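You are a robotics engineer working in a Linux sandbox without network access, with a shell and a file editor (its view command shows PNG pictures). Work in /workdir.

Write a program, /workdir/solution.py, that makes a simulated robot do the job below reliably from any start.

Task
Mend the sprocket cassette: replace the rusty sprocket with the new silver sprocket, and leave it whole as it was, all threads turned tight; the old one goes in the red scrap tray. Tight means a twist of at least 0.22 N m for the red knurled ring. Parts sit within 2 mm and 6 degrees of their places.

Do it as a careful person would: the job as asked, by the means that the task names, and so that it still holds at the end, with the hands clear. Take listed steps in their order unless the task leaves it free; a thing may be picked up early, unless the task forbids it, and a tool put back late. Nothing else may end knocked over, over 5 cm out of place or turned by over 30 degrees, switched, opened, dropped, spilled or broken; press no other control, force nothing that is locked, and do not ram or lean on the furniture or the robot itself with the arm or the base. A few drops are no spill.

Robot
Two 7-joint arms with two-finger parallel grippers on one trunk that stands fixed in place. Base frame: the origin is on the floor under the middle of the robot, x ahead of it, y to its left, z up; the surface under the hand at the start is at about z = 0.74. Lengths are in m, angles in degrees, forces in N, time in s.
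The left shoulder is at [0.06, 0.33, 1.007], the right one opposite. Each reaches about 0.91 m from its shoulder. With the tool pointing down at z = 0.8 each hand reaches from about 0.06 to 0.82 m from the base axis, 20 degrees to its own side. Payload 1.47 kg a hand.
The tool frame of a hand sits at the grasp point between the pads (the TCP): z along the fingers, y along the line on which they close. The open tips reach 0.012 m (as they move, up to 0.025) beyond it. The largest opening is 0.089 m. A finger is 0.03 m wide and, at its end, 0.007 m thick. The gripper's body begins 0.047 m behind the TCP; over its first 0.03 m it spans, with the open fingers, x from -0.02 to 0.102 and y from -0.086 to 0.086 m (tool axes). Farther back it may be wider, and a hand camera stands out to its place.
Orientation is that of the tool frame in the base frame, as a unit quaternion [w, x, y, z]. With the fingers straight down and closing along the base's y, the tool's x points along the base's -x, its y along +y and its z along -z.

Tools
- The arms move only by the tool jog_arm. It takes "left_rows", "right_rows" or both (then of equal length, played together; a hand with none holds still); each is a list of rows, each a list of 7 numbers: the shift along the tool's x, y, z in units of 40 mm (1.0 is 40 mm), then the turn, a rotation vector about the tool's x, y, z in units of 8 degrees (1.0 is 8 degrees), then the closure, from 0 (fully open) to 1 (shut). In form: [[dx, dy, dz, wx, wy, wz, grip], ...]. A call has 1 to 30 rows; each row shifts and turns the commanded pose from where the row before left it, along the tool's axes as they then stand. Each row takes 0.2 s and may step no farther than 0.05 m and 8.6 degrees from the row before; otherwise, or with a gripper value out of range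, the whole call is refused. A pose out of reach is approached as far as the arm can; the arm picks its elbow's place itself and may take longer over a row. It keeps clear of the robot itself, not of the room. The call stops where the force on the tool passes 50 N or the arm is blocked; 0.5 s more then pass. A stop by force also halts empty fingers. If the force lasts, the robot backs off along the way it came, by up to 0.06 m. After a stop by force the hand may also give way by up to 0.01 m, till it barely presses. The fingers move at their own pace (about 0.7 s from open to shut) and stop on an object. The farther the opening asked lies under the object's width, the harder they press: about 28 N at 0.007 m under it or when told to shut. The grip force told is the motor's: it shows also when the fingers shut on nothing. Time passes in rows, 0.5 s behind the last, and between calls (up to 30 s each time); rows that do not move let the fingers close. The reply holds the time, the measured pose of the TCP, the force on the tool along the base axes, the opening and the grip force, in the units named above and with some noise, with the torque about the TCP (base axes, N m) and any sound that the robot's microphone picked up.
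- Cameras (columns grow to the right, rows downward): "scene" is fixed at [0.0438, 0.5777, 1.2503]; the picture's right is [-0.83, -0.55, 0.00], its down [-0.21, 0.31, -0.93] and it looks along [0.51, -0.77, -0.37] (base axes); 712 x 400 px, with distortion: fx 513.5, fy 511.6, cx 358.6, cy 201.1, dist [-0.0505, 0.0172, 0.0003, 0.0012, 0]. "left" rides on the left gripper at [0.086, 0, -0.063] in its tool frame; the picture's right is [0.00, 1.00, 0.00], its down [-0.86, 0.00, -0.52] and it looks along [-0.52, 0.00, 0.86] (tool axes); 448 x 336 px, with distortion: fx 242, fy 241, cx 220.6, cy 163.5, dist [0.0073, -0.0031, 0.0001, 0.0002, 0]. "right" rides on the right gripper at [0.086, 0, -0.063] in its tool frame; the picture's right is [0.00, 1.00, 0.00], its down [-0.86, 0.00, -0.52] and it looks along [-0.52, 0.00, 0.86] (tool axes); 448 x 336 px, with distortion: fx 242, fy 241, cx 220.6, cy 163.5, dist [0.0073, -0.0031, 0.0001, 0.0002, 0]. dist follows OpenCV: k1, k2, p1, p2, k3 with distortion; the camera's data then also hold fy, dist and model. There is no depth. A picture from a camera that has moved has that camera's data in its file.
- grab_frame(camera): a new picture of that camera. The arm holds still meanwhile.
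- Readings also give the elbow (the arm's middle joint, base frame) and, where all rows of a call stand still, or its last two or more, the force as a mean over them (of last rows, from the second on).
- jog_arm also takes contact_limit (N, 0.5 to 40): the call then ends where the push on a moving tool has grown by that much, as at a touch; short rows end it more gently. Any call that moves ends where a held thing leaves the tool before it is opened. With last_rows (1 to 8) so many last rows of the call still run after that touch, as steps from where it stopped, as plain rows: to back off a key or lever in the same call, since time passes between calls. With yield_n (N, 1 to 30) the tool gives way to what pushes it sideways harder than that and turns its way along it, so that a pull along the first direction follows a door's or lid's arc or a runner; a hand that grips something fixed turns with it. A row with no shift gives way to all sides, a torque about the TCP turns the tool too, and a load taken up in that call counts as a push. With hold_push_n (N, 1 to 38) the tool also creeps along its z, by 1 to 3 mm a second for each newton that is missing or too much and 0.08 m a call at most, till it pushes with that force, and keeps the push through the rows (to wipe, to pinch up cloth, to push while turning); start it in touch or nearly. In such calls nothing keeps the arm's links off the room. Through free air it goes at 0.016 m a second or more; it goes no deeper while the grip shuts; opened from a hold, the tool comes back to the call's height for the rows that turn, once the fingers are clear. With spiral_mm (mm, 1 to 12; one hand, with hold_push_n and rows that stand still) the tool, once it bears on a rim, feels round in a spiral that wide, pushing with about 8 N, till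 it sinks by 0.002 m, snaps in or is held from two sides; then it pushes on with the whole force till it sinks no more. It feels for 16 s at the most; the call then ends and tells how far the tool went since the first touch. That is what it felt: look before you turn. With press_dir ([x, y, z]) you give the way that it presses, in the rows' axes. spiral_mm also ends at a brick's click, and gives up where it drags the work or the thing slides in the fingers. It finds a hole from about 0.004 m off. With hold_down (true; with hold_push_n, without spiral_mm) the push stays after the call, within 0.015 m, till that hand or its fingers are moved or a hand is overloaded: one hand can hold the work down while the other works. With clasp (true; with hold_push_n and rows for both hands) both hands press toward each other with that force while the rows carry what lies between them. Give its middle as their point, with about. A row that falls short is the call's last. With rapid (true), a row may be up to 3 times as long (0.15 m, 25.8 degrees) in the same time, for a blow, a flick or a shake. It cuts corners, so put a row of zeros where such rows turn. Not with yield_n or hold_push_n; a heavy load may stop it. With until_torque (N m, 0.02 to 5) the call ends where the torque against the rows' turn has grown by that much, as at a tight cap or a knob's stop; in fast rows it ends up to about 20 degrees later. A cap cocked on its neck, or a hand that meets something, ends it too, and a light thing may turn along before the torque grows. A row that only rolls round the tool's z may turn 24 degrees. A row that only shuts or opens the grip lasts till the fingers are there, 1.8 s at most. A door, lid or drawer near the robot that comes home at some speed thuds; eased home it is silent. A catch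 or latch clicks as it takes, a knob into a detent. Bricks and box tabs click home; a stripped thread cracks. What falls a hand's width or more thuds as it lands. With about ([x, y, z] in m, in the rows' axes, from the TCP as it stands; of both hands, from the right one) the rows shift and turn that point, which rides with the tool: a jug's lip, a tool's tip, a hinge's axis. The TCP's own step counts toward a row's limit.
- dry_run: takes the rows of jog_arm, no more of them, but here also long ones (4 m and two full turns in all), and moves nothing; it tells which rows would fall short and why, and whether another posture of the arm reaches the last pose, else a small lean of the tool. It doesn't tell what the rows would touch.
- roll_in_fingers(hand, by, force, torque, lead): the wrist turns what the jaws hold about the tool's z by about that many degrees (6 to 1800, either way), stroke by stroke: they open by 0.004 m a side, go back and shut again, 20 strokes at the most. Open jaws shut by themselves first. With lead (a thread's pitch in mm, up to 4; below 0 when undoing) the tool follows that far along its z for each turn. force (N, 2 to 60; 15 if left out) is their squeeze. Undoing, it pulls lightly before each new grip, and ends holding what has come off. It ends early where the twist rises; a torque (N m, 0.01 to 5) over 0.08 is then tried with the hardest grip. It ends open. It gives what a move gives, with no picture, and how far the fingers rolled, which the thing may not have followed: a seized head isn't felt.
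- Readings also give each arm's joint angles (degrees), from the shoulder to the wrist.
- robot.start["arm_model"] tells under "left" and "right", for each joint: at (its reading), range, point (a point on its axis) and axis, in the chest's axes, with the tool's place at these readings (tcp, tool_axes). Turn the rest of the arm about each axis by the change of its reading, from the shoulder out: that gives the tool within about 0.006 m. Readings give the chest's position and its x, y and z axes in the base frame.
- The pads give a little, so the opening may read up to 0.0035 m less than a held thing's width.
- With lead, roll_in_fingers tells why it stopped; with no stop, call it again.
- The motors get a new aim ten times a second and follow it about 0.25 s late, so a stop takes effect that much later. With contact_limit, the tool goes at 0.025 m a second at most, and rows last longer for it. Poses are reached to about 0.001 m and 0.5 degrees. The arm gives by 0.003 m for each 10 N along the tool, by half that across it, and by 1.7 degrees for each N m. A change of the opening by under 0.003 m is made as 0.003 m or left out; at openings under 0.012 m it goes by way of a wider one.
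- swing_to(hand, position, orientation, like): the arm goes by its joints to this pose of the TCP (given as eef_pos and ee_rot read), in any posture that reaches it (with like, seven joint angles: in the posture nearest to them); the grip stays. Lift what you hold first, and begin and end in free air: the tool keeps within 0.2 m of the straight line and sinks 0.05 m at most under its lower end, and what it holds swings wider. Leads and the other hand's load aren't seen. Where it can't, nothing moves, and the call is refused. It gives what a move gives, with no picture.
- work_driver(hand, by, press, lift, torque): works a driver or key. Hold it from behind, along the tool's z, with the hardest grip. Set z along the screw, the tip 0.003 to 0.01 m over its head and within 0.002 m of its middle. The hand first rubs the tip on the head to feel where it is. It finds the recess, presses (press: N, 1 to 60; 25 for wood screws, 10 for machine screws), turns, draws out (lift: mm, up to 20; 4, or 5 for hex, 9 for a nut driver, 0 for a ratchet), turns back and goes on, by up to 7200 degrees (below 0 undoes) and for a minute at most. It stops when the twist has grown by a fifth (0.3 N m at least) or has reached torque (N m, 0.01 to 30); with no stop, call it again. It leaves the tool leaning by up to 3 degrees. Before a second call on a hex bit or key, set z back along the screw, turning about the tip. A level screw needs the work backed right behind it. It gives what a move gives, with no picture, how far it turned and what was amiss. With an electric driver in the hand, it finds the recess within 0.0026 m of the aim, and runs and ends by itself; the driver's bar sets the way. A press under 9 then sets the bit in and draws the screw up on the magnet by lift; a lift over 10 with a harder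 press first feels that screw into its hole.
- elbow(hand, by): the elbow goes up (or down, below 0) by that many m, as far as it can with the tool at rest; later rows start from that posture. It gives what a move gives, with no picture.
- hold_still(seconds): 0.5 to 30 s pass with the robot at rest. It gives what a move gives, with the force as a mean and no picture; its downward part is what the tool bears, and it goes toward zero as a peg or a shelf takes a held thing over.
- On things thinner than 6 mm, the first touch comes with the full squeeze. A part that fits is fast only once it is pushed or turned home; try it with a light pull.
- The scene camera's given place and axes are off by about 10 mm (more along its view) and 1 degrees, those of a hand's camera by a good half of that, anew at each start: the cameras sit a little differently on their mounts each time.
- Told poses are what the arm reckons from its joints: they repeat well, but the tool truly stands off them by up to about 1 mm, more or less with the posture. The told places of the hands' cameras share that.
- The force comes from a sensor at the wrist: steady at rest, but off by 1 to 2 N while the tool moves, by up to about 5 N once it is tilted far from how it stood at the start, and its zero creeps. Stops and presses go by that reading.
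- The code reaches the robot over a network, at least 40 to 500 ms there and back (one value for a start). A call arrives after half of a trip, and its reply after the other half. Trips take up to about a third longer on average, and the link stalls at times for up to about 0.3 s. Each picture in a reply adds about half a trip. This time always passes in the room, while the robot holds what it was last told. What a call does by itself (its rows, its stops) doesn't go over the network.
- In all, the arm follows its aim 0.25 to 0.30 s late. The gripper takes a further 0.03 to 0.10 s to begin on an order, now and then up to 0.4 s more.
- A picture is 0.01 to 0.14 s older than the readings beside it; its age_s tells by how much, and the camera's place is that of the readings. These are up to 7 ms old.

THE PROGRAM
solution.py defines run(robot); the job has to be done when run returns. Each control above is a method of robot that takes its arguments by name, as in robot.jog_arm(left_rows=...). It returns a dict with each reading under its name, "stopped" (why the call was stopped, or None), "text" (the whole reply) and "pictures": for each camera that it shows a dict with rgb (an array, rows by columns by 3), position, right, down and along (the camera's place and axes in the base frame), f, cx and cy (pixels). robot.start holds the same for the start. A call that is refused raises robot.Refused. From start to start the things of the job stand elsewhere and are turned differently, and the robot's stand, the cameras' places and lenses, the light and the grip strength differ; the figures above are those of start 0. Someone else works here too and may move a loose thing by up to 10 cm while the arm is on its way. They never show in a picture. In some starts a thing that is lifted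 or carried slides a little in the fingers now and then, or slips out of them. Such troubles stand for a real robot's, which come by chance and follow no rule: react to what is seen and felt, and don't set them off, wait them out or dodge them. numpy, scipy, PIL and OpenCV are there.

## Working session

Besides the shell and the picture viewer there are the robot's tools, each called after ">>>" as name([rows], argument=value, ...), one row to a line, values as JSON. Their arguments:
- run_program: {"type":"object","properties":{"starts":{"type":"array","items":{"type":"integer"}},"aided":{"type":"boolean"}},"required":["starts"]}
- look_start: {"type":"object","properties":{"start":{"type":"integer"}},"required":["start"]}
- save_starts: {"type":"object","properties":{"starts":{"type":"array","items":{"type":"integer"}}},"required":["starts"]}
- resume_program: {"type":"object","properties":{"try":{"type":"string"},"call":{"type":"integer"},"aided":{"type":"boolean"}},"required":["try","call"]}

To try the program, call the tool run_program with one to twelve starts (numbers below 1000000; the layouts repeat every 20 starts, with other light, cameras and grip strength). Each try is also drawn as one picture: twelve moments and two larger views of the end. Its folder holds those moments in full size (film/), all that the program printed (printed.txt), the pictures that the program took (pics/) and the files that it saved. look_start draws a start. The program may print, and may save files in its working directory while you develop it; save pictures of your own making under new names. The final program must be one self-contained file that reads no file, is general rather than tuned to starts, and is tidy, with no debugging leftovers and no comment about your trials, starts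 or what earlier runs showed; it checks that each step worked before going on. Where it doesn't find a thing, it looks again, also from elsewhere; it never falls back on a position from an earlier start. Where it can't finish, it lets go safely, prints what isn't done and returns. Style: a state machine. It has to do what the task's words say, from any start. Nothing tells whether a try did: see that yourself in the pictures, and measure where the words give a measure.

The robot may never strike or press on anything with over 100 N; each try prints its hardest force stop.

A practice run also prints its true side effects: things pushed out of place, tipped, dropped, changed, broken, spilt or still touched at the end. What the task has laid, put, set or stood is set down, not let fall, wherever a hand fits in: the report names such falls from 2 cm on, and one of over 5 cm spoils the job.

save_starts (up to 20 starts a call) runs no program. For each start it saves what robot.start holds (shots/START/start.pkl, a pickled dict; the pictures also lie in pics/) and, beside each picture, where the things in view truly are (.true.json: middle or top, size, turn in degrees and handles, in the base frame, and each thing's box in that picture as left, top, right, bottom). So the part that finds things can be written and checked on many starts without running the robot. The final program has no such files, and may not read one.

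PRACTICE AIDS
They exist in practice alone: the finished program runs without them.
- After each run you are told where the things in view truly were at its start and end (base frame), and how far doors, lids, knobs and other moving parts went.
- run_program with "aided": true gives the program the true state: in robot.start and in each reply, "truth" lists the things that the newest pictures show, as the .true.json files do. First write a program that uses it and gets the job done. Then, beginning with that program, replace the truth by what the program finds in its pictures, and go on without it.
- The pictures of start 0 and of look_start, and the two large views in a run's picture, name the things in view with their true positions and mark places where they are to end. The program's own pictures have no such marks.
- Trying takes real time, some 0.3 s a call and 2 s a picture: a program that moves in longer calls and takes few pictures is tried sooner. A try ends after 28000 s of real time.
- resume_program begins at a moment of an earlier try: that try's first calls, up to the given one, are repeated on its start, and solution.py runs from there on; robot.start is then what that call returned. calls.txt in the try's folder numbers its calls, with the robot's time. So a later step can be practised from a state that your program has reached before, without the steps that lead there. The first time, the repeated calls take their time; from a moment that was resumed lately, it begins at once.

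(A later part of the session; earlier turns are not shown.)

```bash
cd /workdir && sed -n 1,420p solution.py
```

```text
"""Mend a sprocket cassette: swap the rusty sprocket for the silver one and screw the ring tight.

One arm works at the hub. It lays the ring and the two small sprockets on bare table, scraps the
rusty one and builds the stack up again. The other arm helps where something lies out of reach,
and takes over a part that has fallen upside down, to turn it.
Lengths are in m and angles in degrees unless said otherwise.
"""
import copy
import itertools
import math
from collections import Counter
from typing import NamedTuple

import cv2
import numpy as np
from scipy.optimize import least_squares
from scipy.spatial.transform import Rotation

# The robot
TABLE_Z = 0.74
WIDE_OPEN = 0.0889
WRIST_REACH = 0.645
WRIST_ROLL = 135.0          # how far the last joint is used to either side
HAND_CORNERS = np.array([(x, side * y, z) for side in (1, -1)       # of its camera, links and body; tool frame
                         for x, y, z in ((0.102, 0.035, -0.047), (0, 0.075, -0.047), (-0.045, 0.02, -0.08))])
MOUNT_SPREAD = (0.5, 0.5, 0.5, 5, 5, 10)    # how far a hand's camera may sit off: degrees, mm


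# The cassette. Heights count from the top of the tight ring.
TABLE = -0.1546
PEG_TOP = TABLE + 0.029     # top of a sprocket that lies on a peg of the board
BOARD = TABLE + 0.012
HUB_RIM = -0.008
RING_FREE = 0.0064          # top of the ring where it rests on the start of its thread
OVER_AXLE = 0.046           # TCP height at which a held part passes over the axle
HAND_OVER = (0.34, 0.0, 1.03)   # in the base frame: where the hands meet
SWING = 0.1                 # TCP height from which the arm may go by its joints
PITCH = 0.00106
SPLINES = 9
FLATS = 18                  # a sprocket's rim holds best at so many turns of the hand
TIGHT = 0.22                # N m

# Half a tooth, from its middle: share of the pitch, depth under the tip.
NEW_TOOTH = ((0, 0), (0.115, 0), (0.145, 0.0007), (0.235, 0.0035), (0.315, 0.00465), (0.4, 0.0052), (0.5, 0.0055))
WORN_TOOTH = ((0, 0), (0.05, 0), (0.11, 0.0013), (0.19, 0.0033), (0.29, 0.0046), (0.4, 0.0052), (0.5, 0.0055))

# The shares of red, green and blue in the colours of the table and of the parts.
WOOD = np.array([0.424, 0.332, 0.244])
TINTS = {"grey": (0.346, 0.334, 0.32), "gold": (0.442, 0.36, 0.198), "brown": (0.44, 0.31, 0.25),
         "red": (0.59, 0.22, 0.19)}

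TRAY_SIZE = (0.148, 0.118)
TRAY_FLOOR, TRAY_RIM = 0.004, 0.025


class Trouble(Exception):
    """A step did not work."""


class Lost(Trouble):
    """A held part has left the fingers."""

# ---------------------------------------------------------------- pictures

def turn_z(degrees):
    c, s = math.cos(math.radians(degrees)), math.sin(math.radians(degrees))
    return np.array([[c, -s, 0.0], [s, c, 0.0], [0.0, 0.0, 1.0]])


def turn_about(vector):
    """Rotation matrix of a rotation vector in degrees."""
    return cv2.Rodrigues(np.radians(np.asarray(vector, float)))[0]


def wrap(angle, period=360.0):
    return (angle + period / 2) % period - period / 2


def at(place, z):
    return np.array([place[0], place[1], z], float)


def apart(a, b):
    return math.hypot(a[0] - b[0], a[1] - b[1])


def white_balance(picture):
    """Gains that take the colour cast out of a camera's pictures, from one that shows much of the table."""
    rgb = cv2.GaussianBlur(np.asarray(picture["rgb"], np.float32), (0, 0), 2).reshape(-1, 3)
    r, g, b = np.log(rgb + 4).T
    brown = (r - g > 0.1) & (r - g < 0.6) & (g - b > 0.15) & (g - b < 0.55)
    gains = WOOD / np.median(rgb[brown], axis=0) if brown.mean() > 0.1 else np.ones(3)
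    return gains / gains.mean()


class View:
    """A picture with its camera. `mount` (turn in degrees, shift in mm) corrects the told camera."""

    def __init__(self, picture, mount, gains):
        self.smooth = cv2.GaussianBlur((picture["rgb"] * gains).astype(np.float32), (0, 0), 0.7)
        self.told_eye = np.asarray(picture["position"], float)
        self.told_axes = np.array([picture[k] for k in ("right", "down", "along")], float)
        self.focal = np.array([picture["f"], picture.get("fy", picture["f"])], float)
        self.middle = np.array([picture["cx"], picture["cy"]], float)
        self.dist = np.asarray(picture.get("dist", np.zeros(5)), float)
        self.clear = np.ones(self.smooth.shape[:2], np.uint8)
        self.set_mount(mount)

    def set_mount(self, mount):
        self.axes = turn_about(mount[:3]) @ self.told_axes
        self.eye = self.told_eye + self.told_axes.T @ np.asarray(mount[3:]) / 1000

    def within(self, place, axes):
        """The same picture, with its camera given in a frame that stands at `place` with `axes`."""
        view = copy.copy(self)
        view.eye, view.axes = (self.eye - place) @ axes, self.axes @ axes
        return view

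    def project(self, points):
        q = (np.asarray(points, float) - self.eye) @ self.axes.T
        depth = np.maximum(q[..., 2], 1e-3)
        x, y = np.clip(q[..., 0] / depth, -2, 2), np.clip(q[..., 1] / depth, -2, 2)
        k1, k2, p1, p2, k3 = self.dist
        r2 = x * x + y * y
        gain = 1 + r2 * (k1 + r2 * (k2 + r2 * k3))
        u = x * gain + 2 * p1 * x * y + p2 * (r2 + 2 * x * x)
        v = y * gain + p1 * (r2 + 2 * y * y) + 2 * p2 * x * y
        return np.stack([u, v], -1) * self.focal + self.middle

    def hide(self, corners, grow=0):
        """Mark the outline of a convex body as not to be looked at."""
        hull = cv2.convexHull(np.round(self.project(corners)).astype(np.int32))
        cv2.fillConvexPoly(self.clear, hull, 0)
        if grow:
            cv2.polylines(self.clear, [hull], True, 0, 2 * grow)

    def sample(self, pixels):
        """Colours at a 2-d array of pixels, and which of them are in sight."""
        pixels = pixels.astype(np.float32)
        colours = cv2.remap(self.smooth, pixels[..., 0], pixels[..., 1], cv2.INTER_CUBIC,
                            borderMode=cv2.BORDER_REPLICATE)
        seen = cv2.remap(self.clear, pixels[..., 0], pixels[..., 1], cv2.INTER_NEAREST)
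        return colours, seen > 0

    def plan(self, grid, z):
        """The picture laid out on the level plane at height z."""
        return self.sample(self.project(grid.points(z)))


class Grid:
    """A square raster on a level plane: rows run along x, columns along y."""

    def __init__(self, middle, half, cell):
        steps = np.arange(-round(half / cell), round(half / cell) + 1) * cell
        self.cell = cell
        self.x, self.y = np.meshgrid(middle[0] + steps, middle[1] + steps, indexing="ij")

    def points(self, z):
        return np.stack([self.x, self.y, np.full_like(self.x, z)], -1)

    def place(self, index):
        return np.array([self.x[index], self.y[index]])

    def distance(self, place):
        return np.hypot(self.x - place[0], self.y - place[1])

    def polar(self, radius):
        """Radius and angle of the cells of a filter kernel."""
        steps = np.arange(-math.ceil(radius / self.cell), math.ceil(radius / self.cell) + 1) * self.cell
        x, y = np.meshgrid(steps, steps, indexing="ij")
        return np.hypot(x, y), np.arctan2(y, x)

    def mean(self, image, inner, outer):
        """Mean of the image over an annulus round each cell."""
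        r, _ = self.polar(outer)
        kernel = ((r >= inner) & (r <= outer)).astype(np.float32)
        return correlate(image, kernel / kernel.sum())


def correlate(image, kernel):
    return cv2.filter2D(np.asarray(image, np.float32), -1, kernel.astype(np.float32),
                        borderType=cv2.BORDER_CONSTANT)


def peak(score):
    return np.unravel_index(np.argmax(score), score.shape)


def ramp(value, low, high):
    return np.clip((value - low) / (high - low), 0, 1)


def tones(rgb, gain):
    """Brightness and two hues. With a high `gain` on the hues, shadows count for little."""
    r, g, b = np.moveaxis(np.log(np.maximum(rgb, 0) + 15), -1, 0)
    return np.stack([63 * (r + g + b - 14), 78 * gain * (r - b), 45 * gain * (r - 2 * g + b)], -1)


def redness(rgb):
    r, g, b = np.moveaxis(rgb, -1, 0)
    return ramp((r - 2 * g + b) / (r + g + b + 20), 0.08, 0.22) * ramp((r - b) / (r + b + 20), 0.1, 0.2)


# ---------------------------------------------------------------- outlines of the parts

def circle(radius, z=0.0, count=72):
    angle = np.arange(count) * 2 * math.pi / count
    return np.stack([radius * np.cos(angle), radius * np.sin(angle), np.full(count, z)], -1)


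class Outline:
    """Rim of a part's top face in the part's own frame, and points on that face."""
    reaches = (3.5, 3.0, 2.5, 2.0, 1.5, 1.5)      # how many pixels off its edges are sought, round by round

    def __init__(self, rim, face):
        along = np.roll(rim, -1, 0) - np.roll(rim, 1, 0)
        self.rim, self.face, self.along = rim, face, along / np.linalg.norm(along, axis=1, keepdims=True)

    def colour(self, view, place, axes):
        """The colour that the picture shows where the face would lie."""
        face, seen = view.sample(view.project(self.face @ axes.T + place)[None])
        return np.median(face[seen] if seen.any() else face[0], axis=0)

    def walled(self, eye):
        """The points of the rim where the side wall shows from there."""
        sight = eye - self.rim
        return np.sum(sight * np.cross(self.along, [0.0, 0.0, 1.0]), 1) > 0.1 * np.abs(sight[:, 2])

    def showing(self, eye):
        """How much each point of the rim counts as an edge from there."""
        return 1.0 * ~self.walled(eye)

    def fitting(self, eye, inside, outside, colour):
        """How well the colours on the two sides of an edge suit each point of the rim."""
        return likeness(inside, colour)


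class RedDrum(Outline):
    """Both ends of this part's wall show: red lies beyond the upper one, but not beyond its foot."""
    reaches = (8.0, 6.0, 4.0, 3.0, 2.0, 1.5)

    def __init__(self, radius, wall):
        super().__init__(circle(radius, count=120), circle(0.8 * radius))
        self.rim, self.along = np.vstack([self.rim, self.rim - [0, 0, wall]]), np.vstack([self.along] * 2)
        self.foot = self.rim[:, 2] < 0

    def showing(self, eye):
        return np.where(self.walled(eye), 0.5, 1.0 * ~self.foot)

    def fitting(self, eye, inside, outside, colour):
        upper = likeness(inside, colour) * np.where(self.walled(eye)[:, None], redness(outside), 1.0)
        return np.where(self.foot[:, None], redness(inside) * (1 - redness(outside)), upper)


def toothed(teeth, radius, tooth):
    """Outline of a sprocket whose x axis runs through a gap between two teeth."""
    share, depth = np.array(tooth).T
    angle = np.linspace(0, 2 * math.pi, 200 * teeth + 1)
    r = radius - np.interp(np.abs(angle * teeth / (2 * math.pi) % 1 - 0.5), share, depth)
    x, y = r * np.cos(angle), r * np.sin(angle)
    length = np.r_[0, np.cumsum(np.hypot(np.diff(x), np.diff(y)))]
    marks = np.arange(24 * teeth) * length[-1] / (24 * teeth)
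    rim = np.stack([np.interp(marks, length, x), np.interp(marks, length, y), np.zeros(len(marks))], -1)
    return Outline(rim, circle(radius - depth[-1] - 0.0012))


class Edges:
    """The picture's edges that lie within `reach` pixels of an outline placed in the room."""

    def __init__(self, view, outline, place, axes, reach):
        colour = outline.colour(view, place, axes)
        points, eye = outline.rim, (view.eye - place) @ axes
        pixels = view.project(points @ axes.T + place)
        ahead = view.project((points + 1e-4 * outline.along) @ axes.T + place) - pixels
        normal = ahead[:, ::-1] * [-1, 1] / np.linalg.norm(ahead, axis=1, keepdims=True)

        steps = np.arange(-reach - 1.5, reach + 1.75, 0.5)
        profile, seen = view.sample(pixels[:, None] + steps[:, None] * normal[:, None])
        share = outline.showing(eye) * seen.all(1)
        slope = np.linalg.norm(profile[:, 4:-2] - profile[:, 2:-4], axis=2)
        fitting = outline.fitting(eye, profile[:, :-6], profile[:, 6:], colour)
        best = np.argmax(slope * fitting * np.exp(-0.5 * (steps[3:-3] / reach) ** 2), axis=1)
        row = np.arange(len(best))
        for _ in range(2):
            best = np.clip(best, 1, slope.shape[1] - 2)
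            best += np.argmax([slope[row, best + k] for k in (-1, 0, 1)], axis=0) - 1
        found = (best > 0) & (best < slope.shape[1] - 1)
        best = np.clip(best, 1, slope.shape[1] - 2)
        before, top, after = (slope[row, best + k] for k in (-1, 0, 1))
        offset = steps[best + 3] + 0.25 * np.clip((after - before) / np.maximum(2 * top - before - after, 1e-3), -1, 1)
        weight = share * ramp(top, 2.0, 10.0) * ramp(fitting[row, best], 0.05, 0.5)
        found &= weight > 0

        self.view, self.expected = view, share.sum()
        self.points, self.normal, self.weight = points[found], normal[found], weight[found]
        self.pixels = (pixels + offset[:, None] * normal)[found]

    def misses(self, place, axes):
        return np.sum((self.view.project(self.points @ axes.T + place) - self.pixels) * self.normal, 1)

    def agreement(self, place, axes):
        """Share of the outline in sight that an edge bears out."""
        return float(np.sum(self.weight * (np.abs(self.misses(place, axes)) < 0.6))) / max(self.expected, 40)


def likeness(rgb, colour):
    """1 where the hue is that of `colour` and the brightness not far from it."""
    total, wanted = rgb.sum(-1) + 60, colour.sum() + 60
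    tint = (colour + 20) / wanted
    hue = np.linalg.norm((rgb + 20) / total[..., None] - tint, axis=-1)
    hue /= 0.035 + 0.2 * np.linalg.norm(tint - 1 / 3)
    return np.exp(-0.5 * (hue ** 2 + (np.log(np.maximum(total, 1) / wanted) / 0.35) ** 2))


class Sighting:
    """Where a part is: the middle of its top face, its axes, and how well the picture agrees."""

    def __init__(self, place, axes, quality=0.0):
        self.place, self.axes, self.quality = np.asarray(place, float), axes, quality

    def carried(self, place, axes):
        """This pose, given in a frame that stands at `place` with `axes`, in the room."""
        return Sighting(place + axes @ self.place, axes @ self.axes, self.quality)

    def within(self, place, axes):
        """The reverse of `carried`."""
        return Sighting(axes.T @ (self.place - place), axes.T @ self.axes, self.quality)

    def at_height(self, z, eye):
        """The same, shifted along the line of sight from `eye`: that is where a picture tells least."""
        sight = self.place - eye
        return Sighting(eye + sight * (z - eye[2]) / sight[2], self.axes, self.quality)

    def levelled(self):
        """The same without a tilt so slight that it is only the picture's doubt."""
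        return self if self.tilt > 6 else Sighting(self.place, turn_z(self.yaw), self.quality)

    @property
    def yaw(self):
        return math.degrees(math.atan2(self.axes[1, 0] - self.axes[0, 1], self.axes[0, 0] + self.axes[1, 1]))

    @property
    def tilt(self):
        return math.degrees(math.acos(min(1.0, self.axes[2, 2])))


def fit_outline(views, outline, guess, z_spread, tilt_spread):
    """Lay the outline on the pictures' edges. The spreads (mm, degrees) say how sure the guess is.

    The sighting's quality is the agreement with the better half of the pictures.
    """
    spread = np.array([20, 20, z_spread, tilt_spread, tilt_spread, 20])

    def pose(x):
        return guess.place + x[:3] / 1000, turn_about(x[3:]) @ guess.axes

    def misses(x):
        return np.concatenate([each.misses(*pose(x)) for each in edges])

    x = np.zeros(6)
    for reach in outline.reaches:
        edges = [Edges(view, outline, *pose(x), reach) for view in views]
        miss, weight = misses(x), np.concatenate([each.weight for each in edges])
        slopes = np.stack([(misses(x + 0.01 * unit) - miss) / 0.01 for unit in np.eye(6)], 1)
        step = np.zeros(6)
        for slack in np.geomspace(0.6 * reach, 0.25 * reach, 8):
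            pull = slopes.T * 0.5 * weight / (slack ** 2 + (miss + slopes @ step) ** 2)
            step = -np.linalg.solve(pull @ slopes + np.diag(spread ** -2.0), pull @ miss + x / spread ** 2)
        x += step
    agreements = sorted(each.agreement(*pose(x)) for each in edges)
    return Sighting(*pose(x), float(np.mean(agreements[len(views) // 2:])))


# ---------------------------------------------------------------- the parts

class Hold(NamedTuple):
    """A way to grip a part."""
    width: float            # the opening at which the pads meet it
    bite: float             # how far the fingertips go past its top
    more: float = 0.0       # how much farther they go where there is room
    aside: float = 0.0      # from its middle to the TCP: if so, one finger stands in the bore

    def place(self, seen, axes):
        """The TCP's place, for a hand with these axes."""
        normal = seen.axes[:, 2]
        return seen.place + self.aside * axes[:, 1] - self.bite * normal - reach_to(axes, self.width, normal)

    def tippings(self):
        """How far the hand may tip for it. The bore has room only for a finger's corner."""
        return (17, 25, 32, 40, 50) if self.aside else (0, 7, 11, 15, 20, 25, 32, 40, 50)

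    def ways(self, yaw):
        """The bearings of the fingers that stand outside the rim."""
        return [yaw + 90 * side for side in (1, -1) if side * self.aside >= 0]


class Part:
    """A round plate with a collar under it. `seat` is the height of its top in the cassette."""

    def __init__(self, name, radius, seat, outline):
        self.name, self.radius, self.seat, self.outline = name, radius, seat, outline
        self.seen = None            # where it was last seen lying loose
        self.oriented = False       # whether that sighting tells its whole turn
        self.flipped = False        # whether it is upside down
        self.home_yaw = None        # how it was turned in the cassette

    def find(self, view, around, within, heights, guess=None, z_spread=2.0, tilt_spread=3.0):
        """The best sighting near `around` with its top at one of the heights, or None."""
        guesses = [guess] if guess else []
        grid = Grid(around, within + self.radius + 0.01, 0.001)
        for z in heights:
            score, yaw = self.match(view, grid, z)
            score[grid.distance(around) > within] = 0
            for _ in range(3 if within < 0.05 else 5):
                best = peak(score)
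                if score[best] < 0.2:
                    break
                guesses.append(Sighting(at(grid.place(best), z), turn_z(yaw[best])))
                score[grid.distance(grid.place(best)) < (0.004 if within < 0.05 else 0.015)] = 0
        found = None
```

```bash
cd /workdir && sed -n 420,880p solution.py
```

```text
        found = None
        for guess in guesses:
            seen = fit_outline([view], self.outline, guess, z_spread, tilt_spread)
            seen.quality -= 0.06 * max(seen.tilt / tilt_spread - 1, 0)
            if seen.quality > (found.quality if found else 0.35) and self.coloured(view, seen):
                found = seen
                if found.quality > 0.7:
                    break
        return found

    def find_roughly(self, view, around, z):
        """The same through a camera that has not been measured yet."""
        return self.find(view, around, 0.04, z + np.array([0, 9, -9, 18, -18, 27]) / 1000, z_spread=20.0)

    def patches(self, views, grid, z):
        """The likeliest places where the pictures, laid over each other, show a patch of the part's tint and size."""
        tinted, count = 0.0, 0.0
        for view in views:
            rgb, seen = view.plan(grid, z)
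            off = np.linalg.norm((rgb + 20) / (rgb.sum(-1, keepdims=True) + 60) - TINTS[self.colour], axis=-1)
            tinted, count = tinted + seen * np.exp(-(off / self.tint_spread) ** 2), count + seen
        tinted /= np.maximum(count, 2)
        score = grid.mean(tinted, 0.0, self.radius) - 2.5 * grid.mean(tinted, 1.3 * self.radius, 1.8 * self.radius)
        for _ in range(5):
            place = grid.place(peak(score))
            score[grid.distance(place) < 0.04] = -np.inf
            yield at(place, z)

    def leaning(self, view, around):
        """The likeliest sightings near `around` that one picture allows, with any tilt that shows the part's face."""
        grid, guesses = Grid((0, 0), self.radius + 0.022, 0.001), []
        for lean in (turn_z(60 * k / max(n, 1)) @ [12.0 * n, 0, 0] for n in range(8) for k in range(max(6 * n, 1))):
            tipped = view.within(around, turn_about(lean))
            if tipped.eye[2] > 0.5 * np.linalg.norm(tipped.eye):
                score, yaw = self.match(tipped, grid, 0.0)
                best = peak(score * (grid.distance((0, 0)) < 0.02))
                guess = Sighting(at(grid.place(best), 0.0), turn_z(yaw[best]), score[best])
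                guesses.append(guess.carried(around, turn_about(lean)))
        guesses.sort(key=lambda guess: -guess.quality)
        return [fit_outline([view], self.outline, guess, 10.0, 12.0) for guess in guesses[:5]]

    def find_leaning(self, views, around):
        """The sighting near `around`, with any tilt, that pictures from several sides bear out; or None."""
        def borne_out(seen):
            facing = (view for view in views if (view.eye - seen.place) @ seen.axes[:, 2] > 0.03)
            return [view for view in facing if self.coloured(view, seen)]

        guesses = [seen for view in views for seen in self.leaning(view, around) if seen.quality > 0.4]
        fits = [fit_outline(views, self.outline, guess, 10.0, 12.0) for guess in guesses]
        fits = [seen for seen in fits if seen.quality > 0.55 and len(borne_out(seen)) > 1]
        return max(fits, key=lambda seen: seen.quality, default=None)

    def body(self, place):
        """Corners of the room that the part takes, with a margin."""
        return np.vstack([circle(self.radius + 0.006, z) for z in (0.002, -self.height - 0.004)]) + place

    def lies_flipped(self, top):
        """Judged by the plate's top over the floor: upside down, it does not rest on the collar."""
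        return top < self.plate + 0.4 * (self.height - self.plate)

    def coloured(self, view, seen):
        return colour_name(self.outline.colour(view, seen.place, seen.axes)) == self.colour


def colour_name(rgb):
    r, g, b = rgb / (rgb.sum() + 30)
    if r - b < 0.125:
        return "grey"
    return "red" if r - g > 0.25 else "gold" if g - b > r - g + 0.03 else "brown"


class Ring(Part):
    colour, tint_spread = "red", 0.08
    height, plate = 0.0124, 0.008
    width = 0.0394
    rim, upturned = Hold(width, 0.008), Hold(width, 0.007)
    walls = ()
    touch_gap = 0.026                   # the opening at which its top is felt

    def __init__(self):
        super().__init__("red ring", 0.0199, 0.0, RedDrum(0.0199, 0.0075))

    def match(self, view, grid, z):
        """For each cell: how much the red round it has the ring's shape, and a turn of no meaning."""
        rgb, seen = view.plan(grid, z - 0.003)
        red = redness(rgb) * seen
        score = grid.mean(red, 0.013, 0.0195) - grid.mean(red, 0.0215, 0.028) - 0.2 * grid.mean(red, 0.0, 0.008)
        return score, np.zeros_like(score)

    def orient(self, view, seen, expected=None):
        return seen

    def grip_yaw(self, own_yaw, near):
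        return near


class Sprocket(Part):
    tint_spread = 0.03
    height, plate = 0.005, 0.002
    touch_gap = 0.042

    def __init__(self, name, colour, teeth, radius, seat, tooth=NEW_TOOTH):
        super().__init__(name, radius, seat, toothed(teeth, radius, tooth))
        self.colour, self.teeth, self.width = colour, teeth, 2 * radius - 0.0004
        self.rim = Hold(self.width, 0.004)
        self.upturned = Hold(0.0392, 0.0002)    # on the collar: the plate lies too low for the fingers
        self.walls = [Hold(radius - 0.0145, 0.002, 0.004, side * (radius + 0.0145) / 2) for side in (1, -1)]

    def match(self, view, grid, z):
        """For each cell: how much the band round it looks like the teeth, and how they are turned."""
        rgb, seen = view.plan(grid, z - 0.0007)
        seen = seen.astype(np.float32)
        rgb = tones(rgb, 7.0 if self.colour == "brown" else 1.5) * seen[..., None]
        r, angle = grid.polar(self.radius)
        inner, outer = self.radius - 0.0048, self.radius - 0.0008
        band = (r >= inner) & (r <= outer)
        wave = band * np.exp(1j * self.teeth * angle) / band.sum()

        def ripple(image):
            return correlate(image, wave.real) + 1j * correlate(image, wave.imag)

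        share = grid.mean(seen, inner, outer)
        cover = np.maximum(share, 0.01)[..., None]
        mean = grid.mean(rgb, inner, outer) / cover
        spread = np.sum(grid.mean(rgb * rgb, inner, outer) / cover - mean * mean, -1)
        solid = (self.radius - 0.0078, self.radius - 0.0058)
        own = grid.mean(rgb, *solid) / np.maximum(grid.mean(seen, *solid), 0.01)[..., None] - mean
        own /= np.linalg.norm(own, axis=-1, keepdims=True) + 1e-3
        swing = np.sum((ripple(rgb) - mean * ripple(seen)[..., None]) / cover * own, -1)
        score = math.sqrt(2) * np.abs(swing) / np.sqrt(np.maximum(spread, 0) + 30) * ramp(share, 0.3, 0.7)
        return score, (np.degrees(np.angle(swing)) + 180) / self.teeth

    def under(self, view, seen):
        """The sighting of this sprocket in the cassette, given that of the ring; None if it is not there."""
        guesses = [Sighting(seen.place + [0, 0, self.seat], turn_z(k * 90 / self.teeth)) for k in range(4)]
        best = max((fit_outline([view], self.outline, guess, 5.0, 3.0) for guess in guesses), key=lambda s: s.quality)
        return best if best.quality > 0.35 else None

    def orient(self, view, seen, expected=None):
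        """Turn the sighting on by whole teeth till its x axis runs through a notch of the bore.

        The teeth tell the turn finely but only up to their pitch; the notches tell which tooth it is.
        """
        def colours(*radii):
            points = np.stack([circle(r, count=360) for r in radii])
            return view.sample(view.project(points @ seen.axes.T + seen.place))[0]

        hollow = np.linalg.norm(colours(0.0168, 0.0172, 0.0176) - colours(0.0192), axis=2).mean(0)
        usual = cv2.GaussianBlur(np.tile(hollow, 3)[None], (0, 0), 25)[0, 360:720]
        notches = np.mean((hollow - usual) / (usual + 8) * np.exp(1j * SPLINES * np.radians(np.arange(360))))
        turns = np.arange(self.teeth) * 360 / self.teeth
        cost = (wrap(turns - np.degrees(np.angle(notches)) / SPLINES, 360 / SPLINES) * abs(notches) / 0.2) ** 2
        if expected is not None:
            cost += np.minimum((wrap(seen.yaw + turns - expected) / 5) ** 2, 9)
        return Sighting(seen.place, seen.axes @ turn_z(turns[np.argmin(cost)]), seen.quality)

    def grip_yaw(self, own_yaw, near):
        """The hand's yaw close to `near` at which the pads lie flat on the rim, so that it cannot tip."""
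        return near + wrap(own_yaw - near, 360 / FLATS)


def calibrate(sightings):
    """Find how the camera truly sits on the hand, from views of level parts that lie on one upright axis.

    `sightings` lists (view, part, true height of its top, where the camera as told saw it).
    Returns the mount, the axis' place, and the sightings as the true camera gives them.
    """
    if len({id(view) for view, *_ in sightings}) < 4:
        raise Trouble("too few pictures show the part")
    guess = np.mean([seen.place[:2] for *_, seen in sightings], axis=0)

    def corrected(x):
        for view, _, _, seen in sightings:
            view.set_mount(x[:6])
            yield seen.within(view.told_eye, view.told_axes.T).carried(view.eye, view.axes.T)

    def misses(x):
        return np.array([np.r_[(true.place - at(guess + x[6:] / 1000, z)) / 0.0004,
                               true.axes[:2, 2] * (part.radius / 0.05) ** 2 / 0.005]
                         for (_, part, z, _), true in zip(sightings, corrected(x))])

    x = np.zeros(8)
    for loss in ("linear", "soft_l1"):
        x = least_squares(lambda y: np.r_[misses(y).ravel(), y[:6] / MOUNT_SPREAD], x, loss=loss).x
    if np.median(np.abs(misses(x)).max(1)) > 3:
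        raise Trouble("the pictures do not agree with each other")
    return x[:6], guess + x[6:] / 1000, list(corrected(x))


# ---------------------------------------------------------------- the table and the tray

def bare_table(view, grid, z, wood=None):
    """Which cells show nothing but the table's wood, which are in sight at all, and the wood's tone."""
    rgb, seen = view.plan(grid, z)
    rgb = cv2.GaussianBlur(rgb, (0, 0), 0.004 / grid.cell) + 4
    r, g, b = np.moveaxis(np.log(np.maximum(rgb, 1)), -1, 0)
    tone = np.stack([r - g, r - 2 * g + b, (r + g + b) / 3], -1)
    brown = seen & (r - g > 0.12) & (r - g < 0.45) & (g - b > 0.12)
    if wood is None:
        wood = np.median(tone[brown], axis=0) if brown.any() else np.zeros(3)
    off = tone - wood
    return seen & (np.abs(off[..., :2]).max(-1) < 0.055) & (np.abs(off[..., 2]) < 0.5), seen, wood


def find_tray(view, around, table):
    """Lay the tray's shape on the largest red patch. Gives the share of it in sight, its middle and its way."""
    grid = Grid(around, 0.35, 0.002)
    plans = [view.plan(grid, z) for z in (table + 0.003, table + TRAY_RIM)]
    red = np.all([seen & (redness(rgb) > 0.4) for rgb, seen in plans], axis=0)
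    other = np.any([seen & (redness(rgb) <= 0.4) for rgb, seen in plans], axis=0)
    red = cv2.morphologyEx(red.astype(np.uint8), cv2.MORPH_OPEN, np.ones((5, 5), np.uint8))
    patches = cv2.findContours(red, cv2.RETR_EXTERNAL, cv2.CHAIN_APPROX_NONE)[0]
    patch = max(patches, key=cv2.contourArea, default=None)
    if patch is None or cv2.contourArea(patch) * grid.cell ** 2 < 0.3 * TRAY_SIZE[0] * TRAY_SIZE[1]:
        return None
    middle, _, angle = cv2.minAreaRect(patch[:, 0, ::-1].astype(np.float32))
    off = grid.distance(grid.place((0, 0)) + np.array(middle) * grid.cell)
    fits = []
    for way in (angle, angle + 90):
        shape = tray_margin((np.zeros(2), way), Grid((0, 0), 0.1, grid.cell).points(0.0)) > 0
        share, against = (correlate(image, shape / shape.sum()) for image in (red, other))
        score = share - against - off
        fits.append((score.max(), share[peak(score)], grid.place(peak(score)), way))
    return max(fits, key=lambda fit: fit[0])[1:]


def tray_margin(tray, points):
    """How far inside the tray's rim the points lie."""
    middle, way = tray
    along = np.abs((points[..., :2] - middle) @ turn_z(way)[:2, :2])
    return np.min(np.array(TRAY_SIZE) / 2 - along, axis=-1)


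# ---------------------------------------------------------------- an arm

DOWN = np.diag([-1.0, 1.0, -1.0])
STILL = np.zeros(6)
UPRIGHT = np.zeros(2)
UP = np.array([0.0, 0.0, 1.0])


def tool_axes(yaw, lean=UPRIGHT):
    """The tool pointing down. At yaw 0 it closes along y, with its camera toward the robot."""
    return turn_about([lean[0], lean[1], 0.0]) @ turn_z(yaw) @ DOWN


def yaw_and_lean(axes, near):
    """The reverse of `tool_axes`, with the yaw within half a turn of `near`."""
    hinge = np.cross([0.0, 0.0, -1.0], axes[:, 2])
    sine = np.linalg.norm(hinge)
    lean = hinge / max(sine, 1e-12) * math.degrees(math.atan2(sine, -axes[2, 2]))
    level = turn_about(lean).T @ axes @ DOWN
    return near + wrap(math.degrees(math.atan2(level[1, 0], level[0, 0])) - near), lean[:2]


def fingertips(gap):
    """How far the fingertips reach past the TCP: the fingers swing on 55 mm links."""
    return math.sqrt(0.055 ** 2 - (gap / 2 - 0.009) ** 2) - 0.03


def reach_to(axes, gap, normal):
    """From the TCP to the fingertips: to their middle or, on a slanting face, to the end that meets it first."""
    slant = axes[:, 0] @ normal
    end = -0.009 * np.sign(slant) if abs(slant) > 0.07 else 0.0
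    return axes @ [end, 0, fingertips(gap)] - 0.006 * abs(slant) * normal


def along_fingers(distance):
    """Short steps along the tool's z, which end gently at a touch."""
    count = math.ceil(abs(distance) / 0.002)
    return [[0, 0, distance / count, 0, 0, 0]] * count


class Arm:
    def __init__(self, robot, side):
        self.robot, self.side = robot, side
        self.sign = 1 if side == "left" else -1
        self.shoulder = np.array([0.06, 0.33 * self.sign, 1.007])
        self.opening = WIDE_OPEN
        self.mount = np.zeros(6)    # the camera's error
        self.calibrated = False
        self.gains = None           # its white balance
        self.wood = None            # the table's tone in this camera
        self.load = None            # the held part
        self.grasp = None           # its pose in the tool frame
        self.depth = 0.0            # how far along the fingers it lay when it was gripped
        self.knocked = False        # whether its last move was stopped
        self.read(robot.start)
        self.aim, self.aim_axes = self.place, self.axes     # the commanded pose

    def read(self, reply):
        def reading(name):
            return np.array(reply[f"{self.side}_{name}"], float)

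        self.place, self.joints = reading("eef_pos"), reading("joint angles")
        self.axes = Rotation.from_quat(np.roll(reading("ee_rot"), -1)).as_matrix()
        self.yaw = yaw_and_lean(self.axes, self.easy_yaw(self.place) + self.sign * self.joints[6])[0]
        self.gap, self.squeeze = float(reading("finger_gap")), float(reading("finger_force"))
        self.torque = reading("torque")

    def follow(self, reply):
        """Take in the reply to a move, and make sure that the load is still there."""
        self.read(reply)
        astray = np.linalg.norm(self.aim - self.place) > 0.002 or np.abs(self.aim_axes - self.axes).max() > 0.03
        if reply["stopped"] or astray:
            self.aim, self.aim_axes = self.place, self.axes
        if self.load and (self.squeeze < 5 or self.gap < 0.002):
            raise Lost(f"the {self.load.name} slipped out of the fingers")

    @property
    def lean(self):
        """How the tool is meant to lean: a slight lean is only the arm's give."""
        lean = yaw_and_lean(self.aim_axes, self.yaw)[1]
        return lean if np.linalg.norm(lean) > 4 else UPRIGHT

    def tips(self, gap, normal):
        return reach_to(tool_axes(self.yaw, self.lean), gap, normal)

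    # What it can reach

    def bearing(self, place):
        return math.degrees(math.atan2(place[1] - self.shoulder[1], place[0] - self.shoulder[0]))

    def ceiling(self, place, lean=UPRIGHT):
        """The highest that the TCP gets over a place."""
        outward = turn_z(self.bearing(place))[:, 0]
        wrist = turn_about([*lean, 0.0]) @ (0.247 * UP - 0.076 * outward)
        out = apart(at(place, 0.0) + wrist, self.shoulder)
        return self.shoulder[2] - wrist[2] + math.sqrt(max(WRIST_REACH ** 2 - out ** 2, 0.0))

    def nearest(self, place):
        """The place, drawn toward the shoulder till it is in reach."""
        place = np.array(place, float)
        back = at(self.shoulder - place, 0.0) / apart(self.shoulder, place)
        while self.ceiling(place) < place[2]:
            place += 0.001 * back
        return place

    def easy_yaw(self, place):
        """The yaw at which the last joint stands in its middle."""
        return self.bearing(place) + 180 * self.sign

    def yaw_range(self, place):
        return self.easy_yaw(place) - WRIST_ROLL, self.easy_yaw(place) + WRIST_ROLL

    def in_range(self, place, yaw):
        return float(np.clip(yaw, *self.yaw_range(place)))

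    # Moves

    def jog(self, steps, **limits):
        """Play steps of shift (m) and turn (degrees) in the tool's axes. Tells whether it was stopped."""
        closure = min(1.0, max(0.0, 1 - self.opening / WIDE_OPEN))
        for first in range(0, len(steps), 30):
            batch = np.array(steps[first:first + 30], float)
            rows = [[*row, closure] for row in (batch / [0.04, 0.04, 0.04, 8, 8, 8]).tolist()]
            reply = self.robot.jog_arm(**{f"{self.side}_rows": rows}, **limits)
            for step in batch:
                self.aim, self.aim_axes = self.aim + self.aim_axes @ step[:3], self.aim_axes @ turn_about(step[3:])
            self.follow(reply)
            if reply["stopped"]:
                return True
        return False

    def steps(self, place, yaw, stride, lean=None):
        """Steps along a straight line, which dips where it would leave the arm's reach."""
        from_yaw, from_lean = yaw_and_lean(self.aim_axes, self.yaw)
        turn = 0.0 if yaw is None else yaw - from_yaw
        tip = (self.lean if lean is None else lean) - from_lean
        count = max(1, math.ceil((abs(turn) + np.linalg.norm(tip)) / 8.2))
        while True:
            shares = np.linspace(0, 1, count + 1)
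            points = self.aim + shares[:, None] * (place - self.aim)
            points[1:, 2] = [min(point[2], self.ceiling(point) + 0.002) for point in points[1:]]
            if np.linalg.norm(np.diff(points, axis=0), axis=1).max() <= stride or count > 150:
                break
            count += 1
        axes = [tool_axes(from_yaw + share * turn, from_lean + share * tip) for share in shares]
        return [np.r_[a.T @ (q - p), Rotation.from_matrix(a.T @ b).as_rotvec(degrees=True)]
                for p, q, a, b in zip(points, points[1:], axes, axes[1:])]

    def move(self, place, yaw=None, stride=0.04, settle=1, lean=None):
        """Go on a straight line. After a knock, or leaning where room is scarce, go slowly and stop at a touch."""
        limits = {"contact_limit": 12.0} if self.knocked or self.lean.any() else {}
        self.knocked = stopped = self.jog(self.steps(place, yaw, stride, lean) + [STILL] * settle, **limits)
        over = self.place[2] - min(place[2], self.ceiling(place))
        turned = yaw is None or abs(self.yaw - yaw) < 5
        if stopped or apart(self.place, place) > 0.006 or not -0.02 < over < 0.006 or not turned:
            raise Trouble(f"the {self.side} arm did not get where it was sent")

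    def centre(self, place):
        """Make up for the last millimetre by which the hand stands beside a place."""
        for _ in range(3):
            if apart(self.place, place) > 0.0004:
                self.jog([np.r_[self.aim_axes.T @ at(0.8 * (place - self.place), 0.0), 0, 0, 0], STILL, STILL])

    def rise(self, z):
        if min(z, self.ceiling(self.place)) > self.place[2] + 0.0015:
            self.move(at(self.aim, z))

    def wound_up(self):
        """On straight lines the elbow drifts aside and the shoulder's joints wind up."""
        return abs(self.joints[2]) > 25

    def swing(self, place, yaw, z):
        """Rise to z and go by the joints to that height over the place, into the posture with the elbow up."""
        if self.place[2] < z - 0.003:
            self.move(self.nearest(at(self.place, z)))
        place = self.nearest(at(place, max(place[2], z)))
        roll = float(np.clip(yaw - self.easy_yaw(place), -160, 160))
        posture = [-self.sign * self.bearing(place), 0, 0, 120, 0, 80, self.sign * roll]
        try:
            self.swing_to(place, tool_axes(self.easy_yaw(place) + roll), like=posture)
        except self.robot.Refused:
            self.move(place, yaw, lean=UPRIGHT)

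    def swing_to(self, place, axes, **posture):
        turn = np.roll(Rotation.from_matrix(axes).as_quat(), 1)
        reply = self.robot.swing_to(hand=self.side, position=place.tolist(), orientation=turn.tolist(), **posture)
        self.aim, self.aim_axes = place, axes
        self.follow(reply)

    def feel(self, distance, limit=4.0):
        """Go along the fingers till something is met. Tells whether something was."""
        return self.jog(along_fingers(distance), contact_limit=limit)

    def press(self, **search):
        """Push lightly along the fingers, then give way to whatever pushes them sideways."""
        if not self.jog([STILL], hold_push_n=8, **search):
            self.feel(0.002, limit=1.0)

    def twist(self, angle, lift=0.0, stride=23.0, **limits):
        count = max(1, math.ceil(abs(angle) / stride))
        return self.jog([[0, 0, -lift / count, 0, 0, -angle / count]] * count, **limits)

    def turn_tight(self, torque):
        """Turn what is gripped on, and let go of it. Tells whether the wrist has felt that torque."""
        reply = self.robot.roll_in_fingers(hand=self.side, by=90, force=30, torque=torque, lead=1000 * PITCH)
        self.load = None
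        self.follow(reply)
        self.opening = self.gap
        return "rose to the torque" in str(reply["stopped"])

    # The fingers

    def open(self, gap=WIDE_OPEN):
        self.load = None
        if gap != self.opening:
            self.opening = gap
            self.jog([STILL])

    def grip(self, part, seen, hold):
        least = 0.0025 if hold.aside else hold.width - 0.004    # the wall may be as thin as the collar
        self.open(max(least - 0.008, 0.0))
        if not least < self.gap < hold.width + 0.004 or self.squeeze < 8:
            self.open(hold.width + 0.012)
            raise Trouble(f"the fingers did not get hold of the {part.name}")
        self.load, self.grasp = part, seen.within(self.place, self.axes)
        self.depth = self.grasp.place[2]

    def held(self):
```

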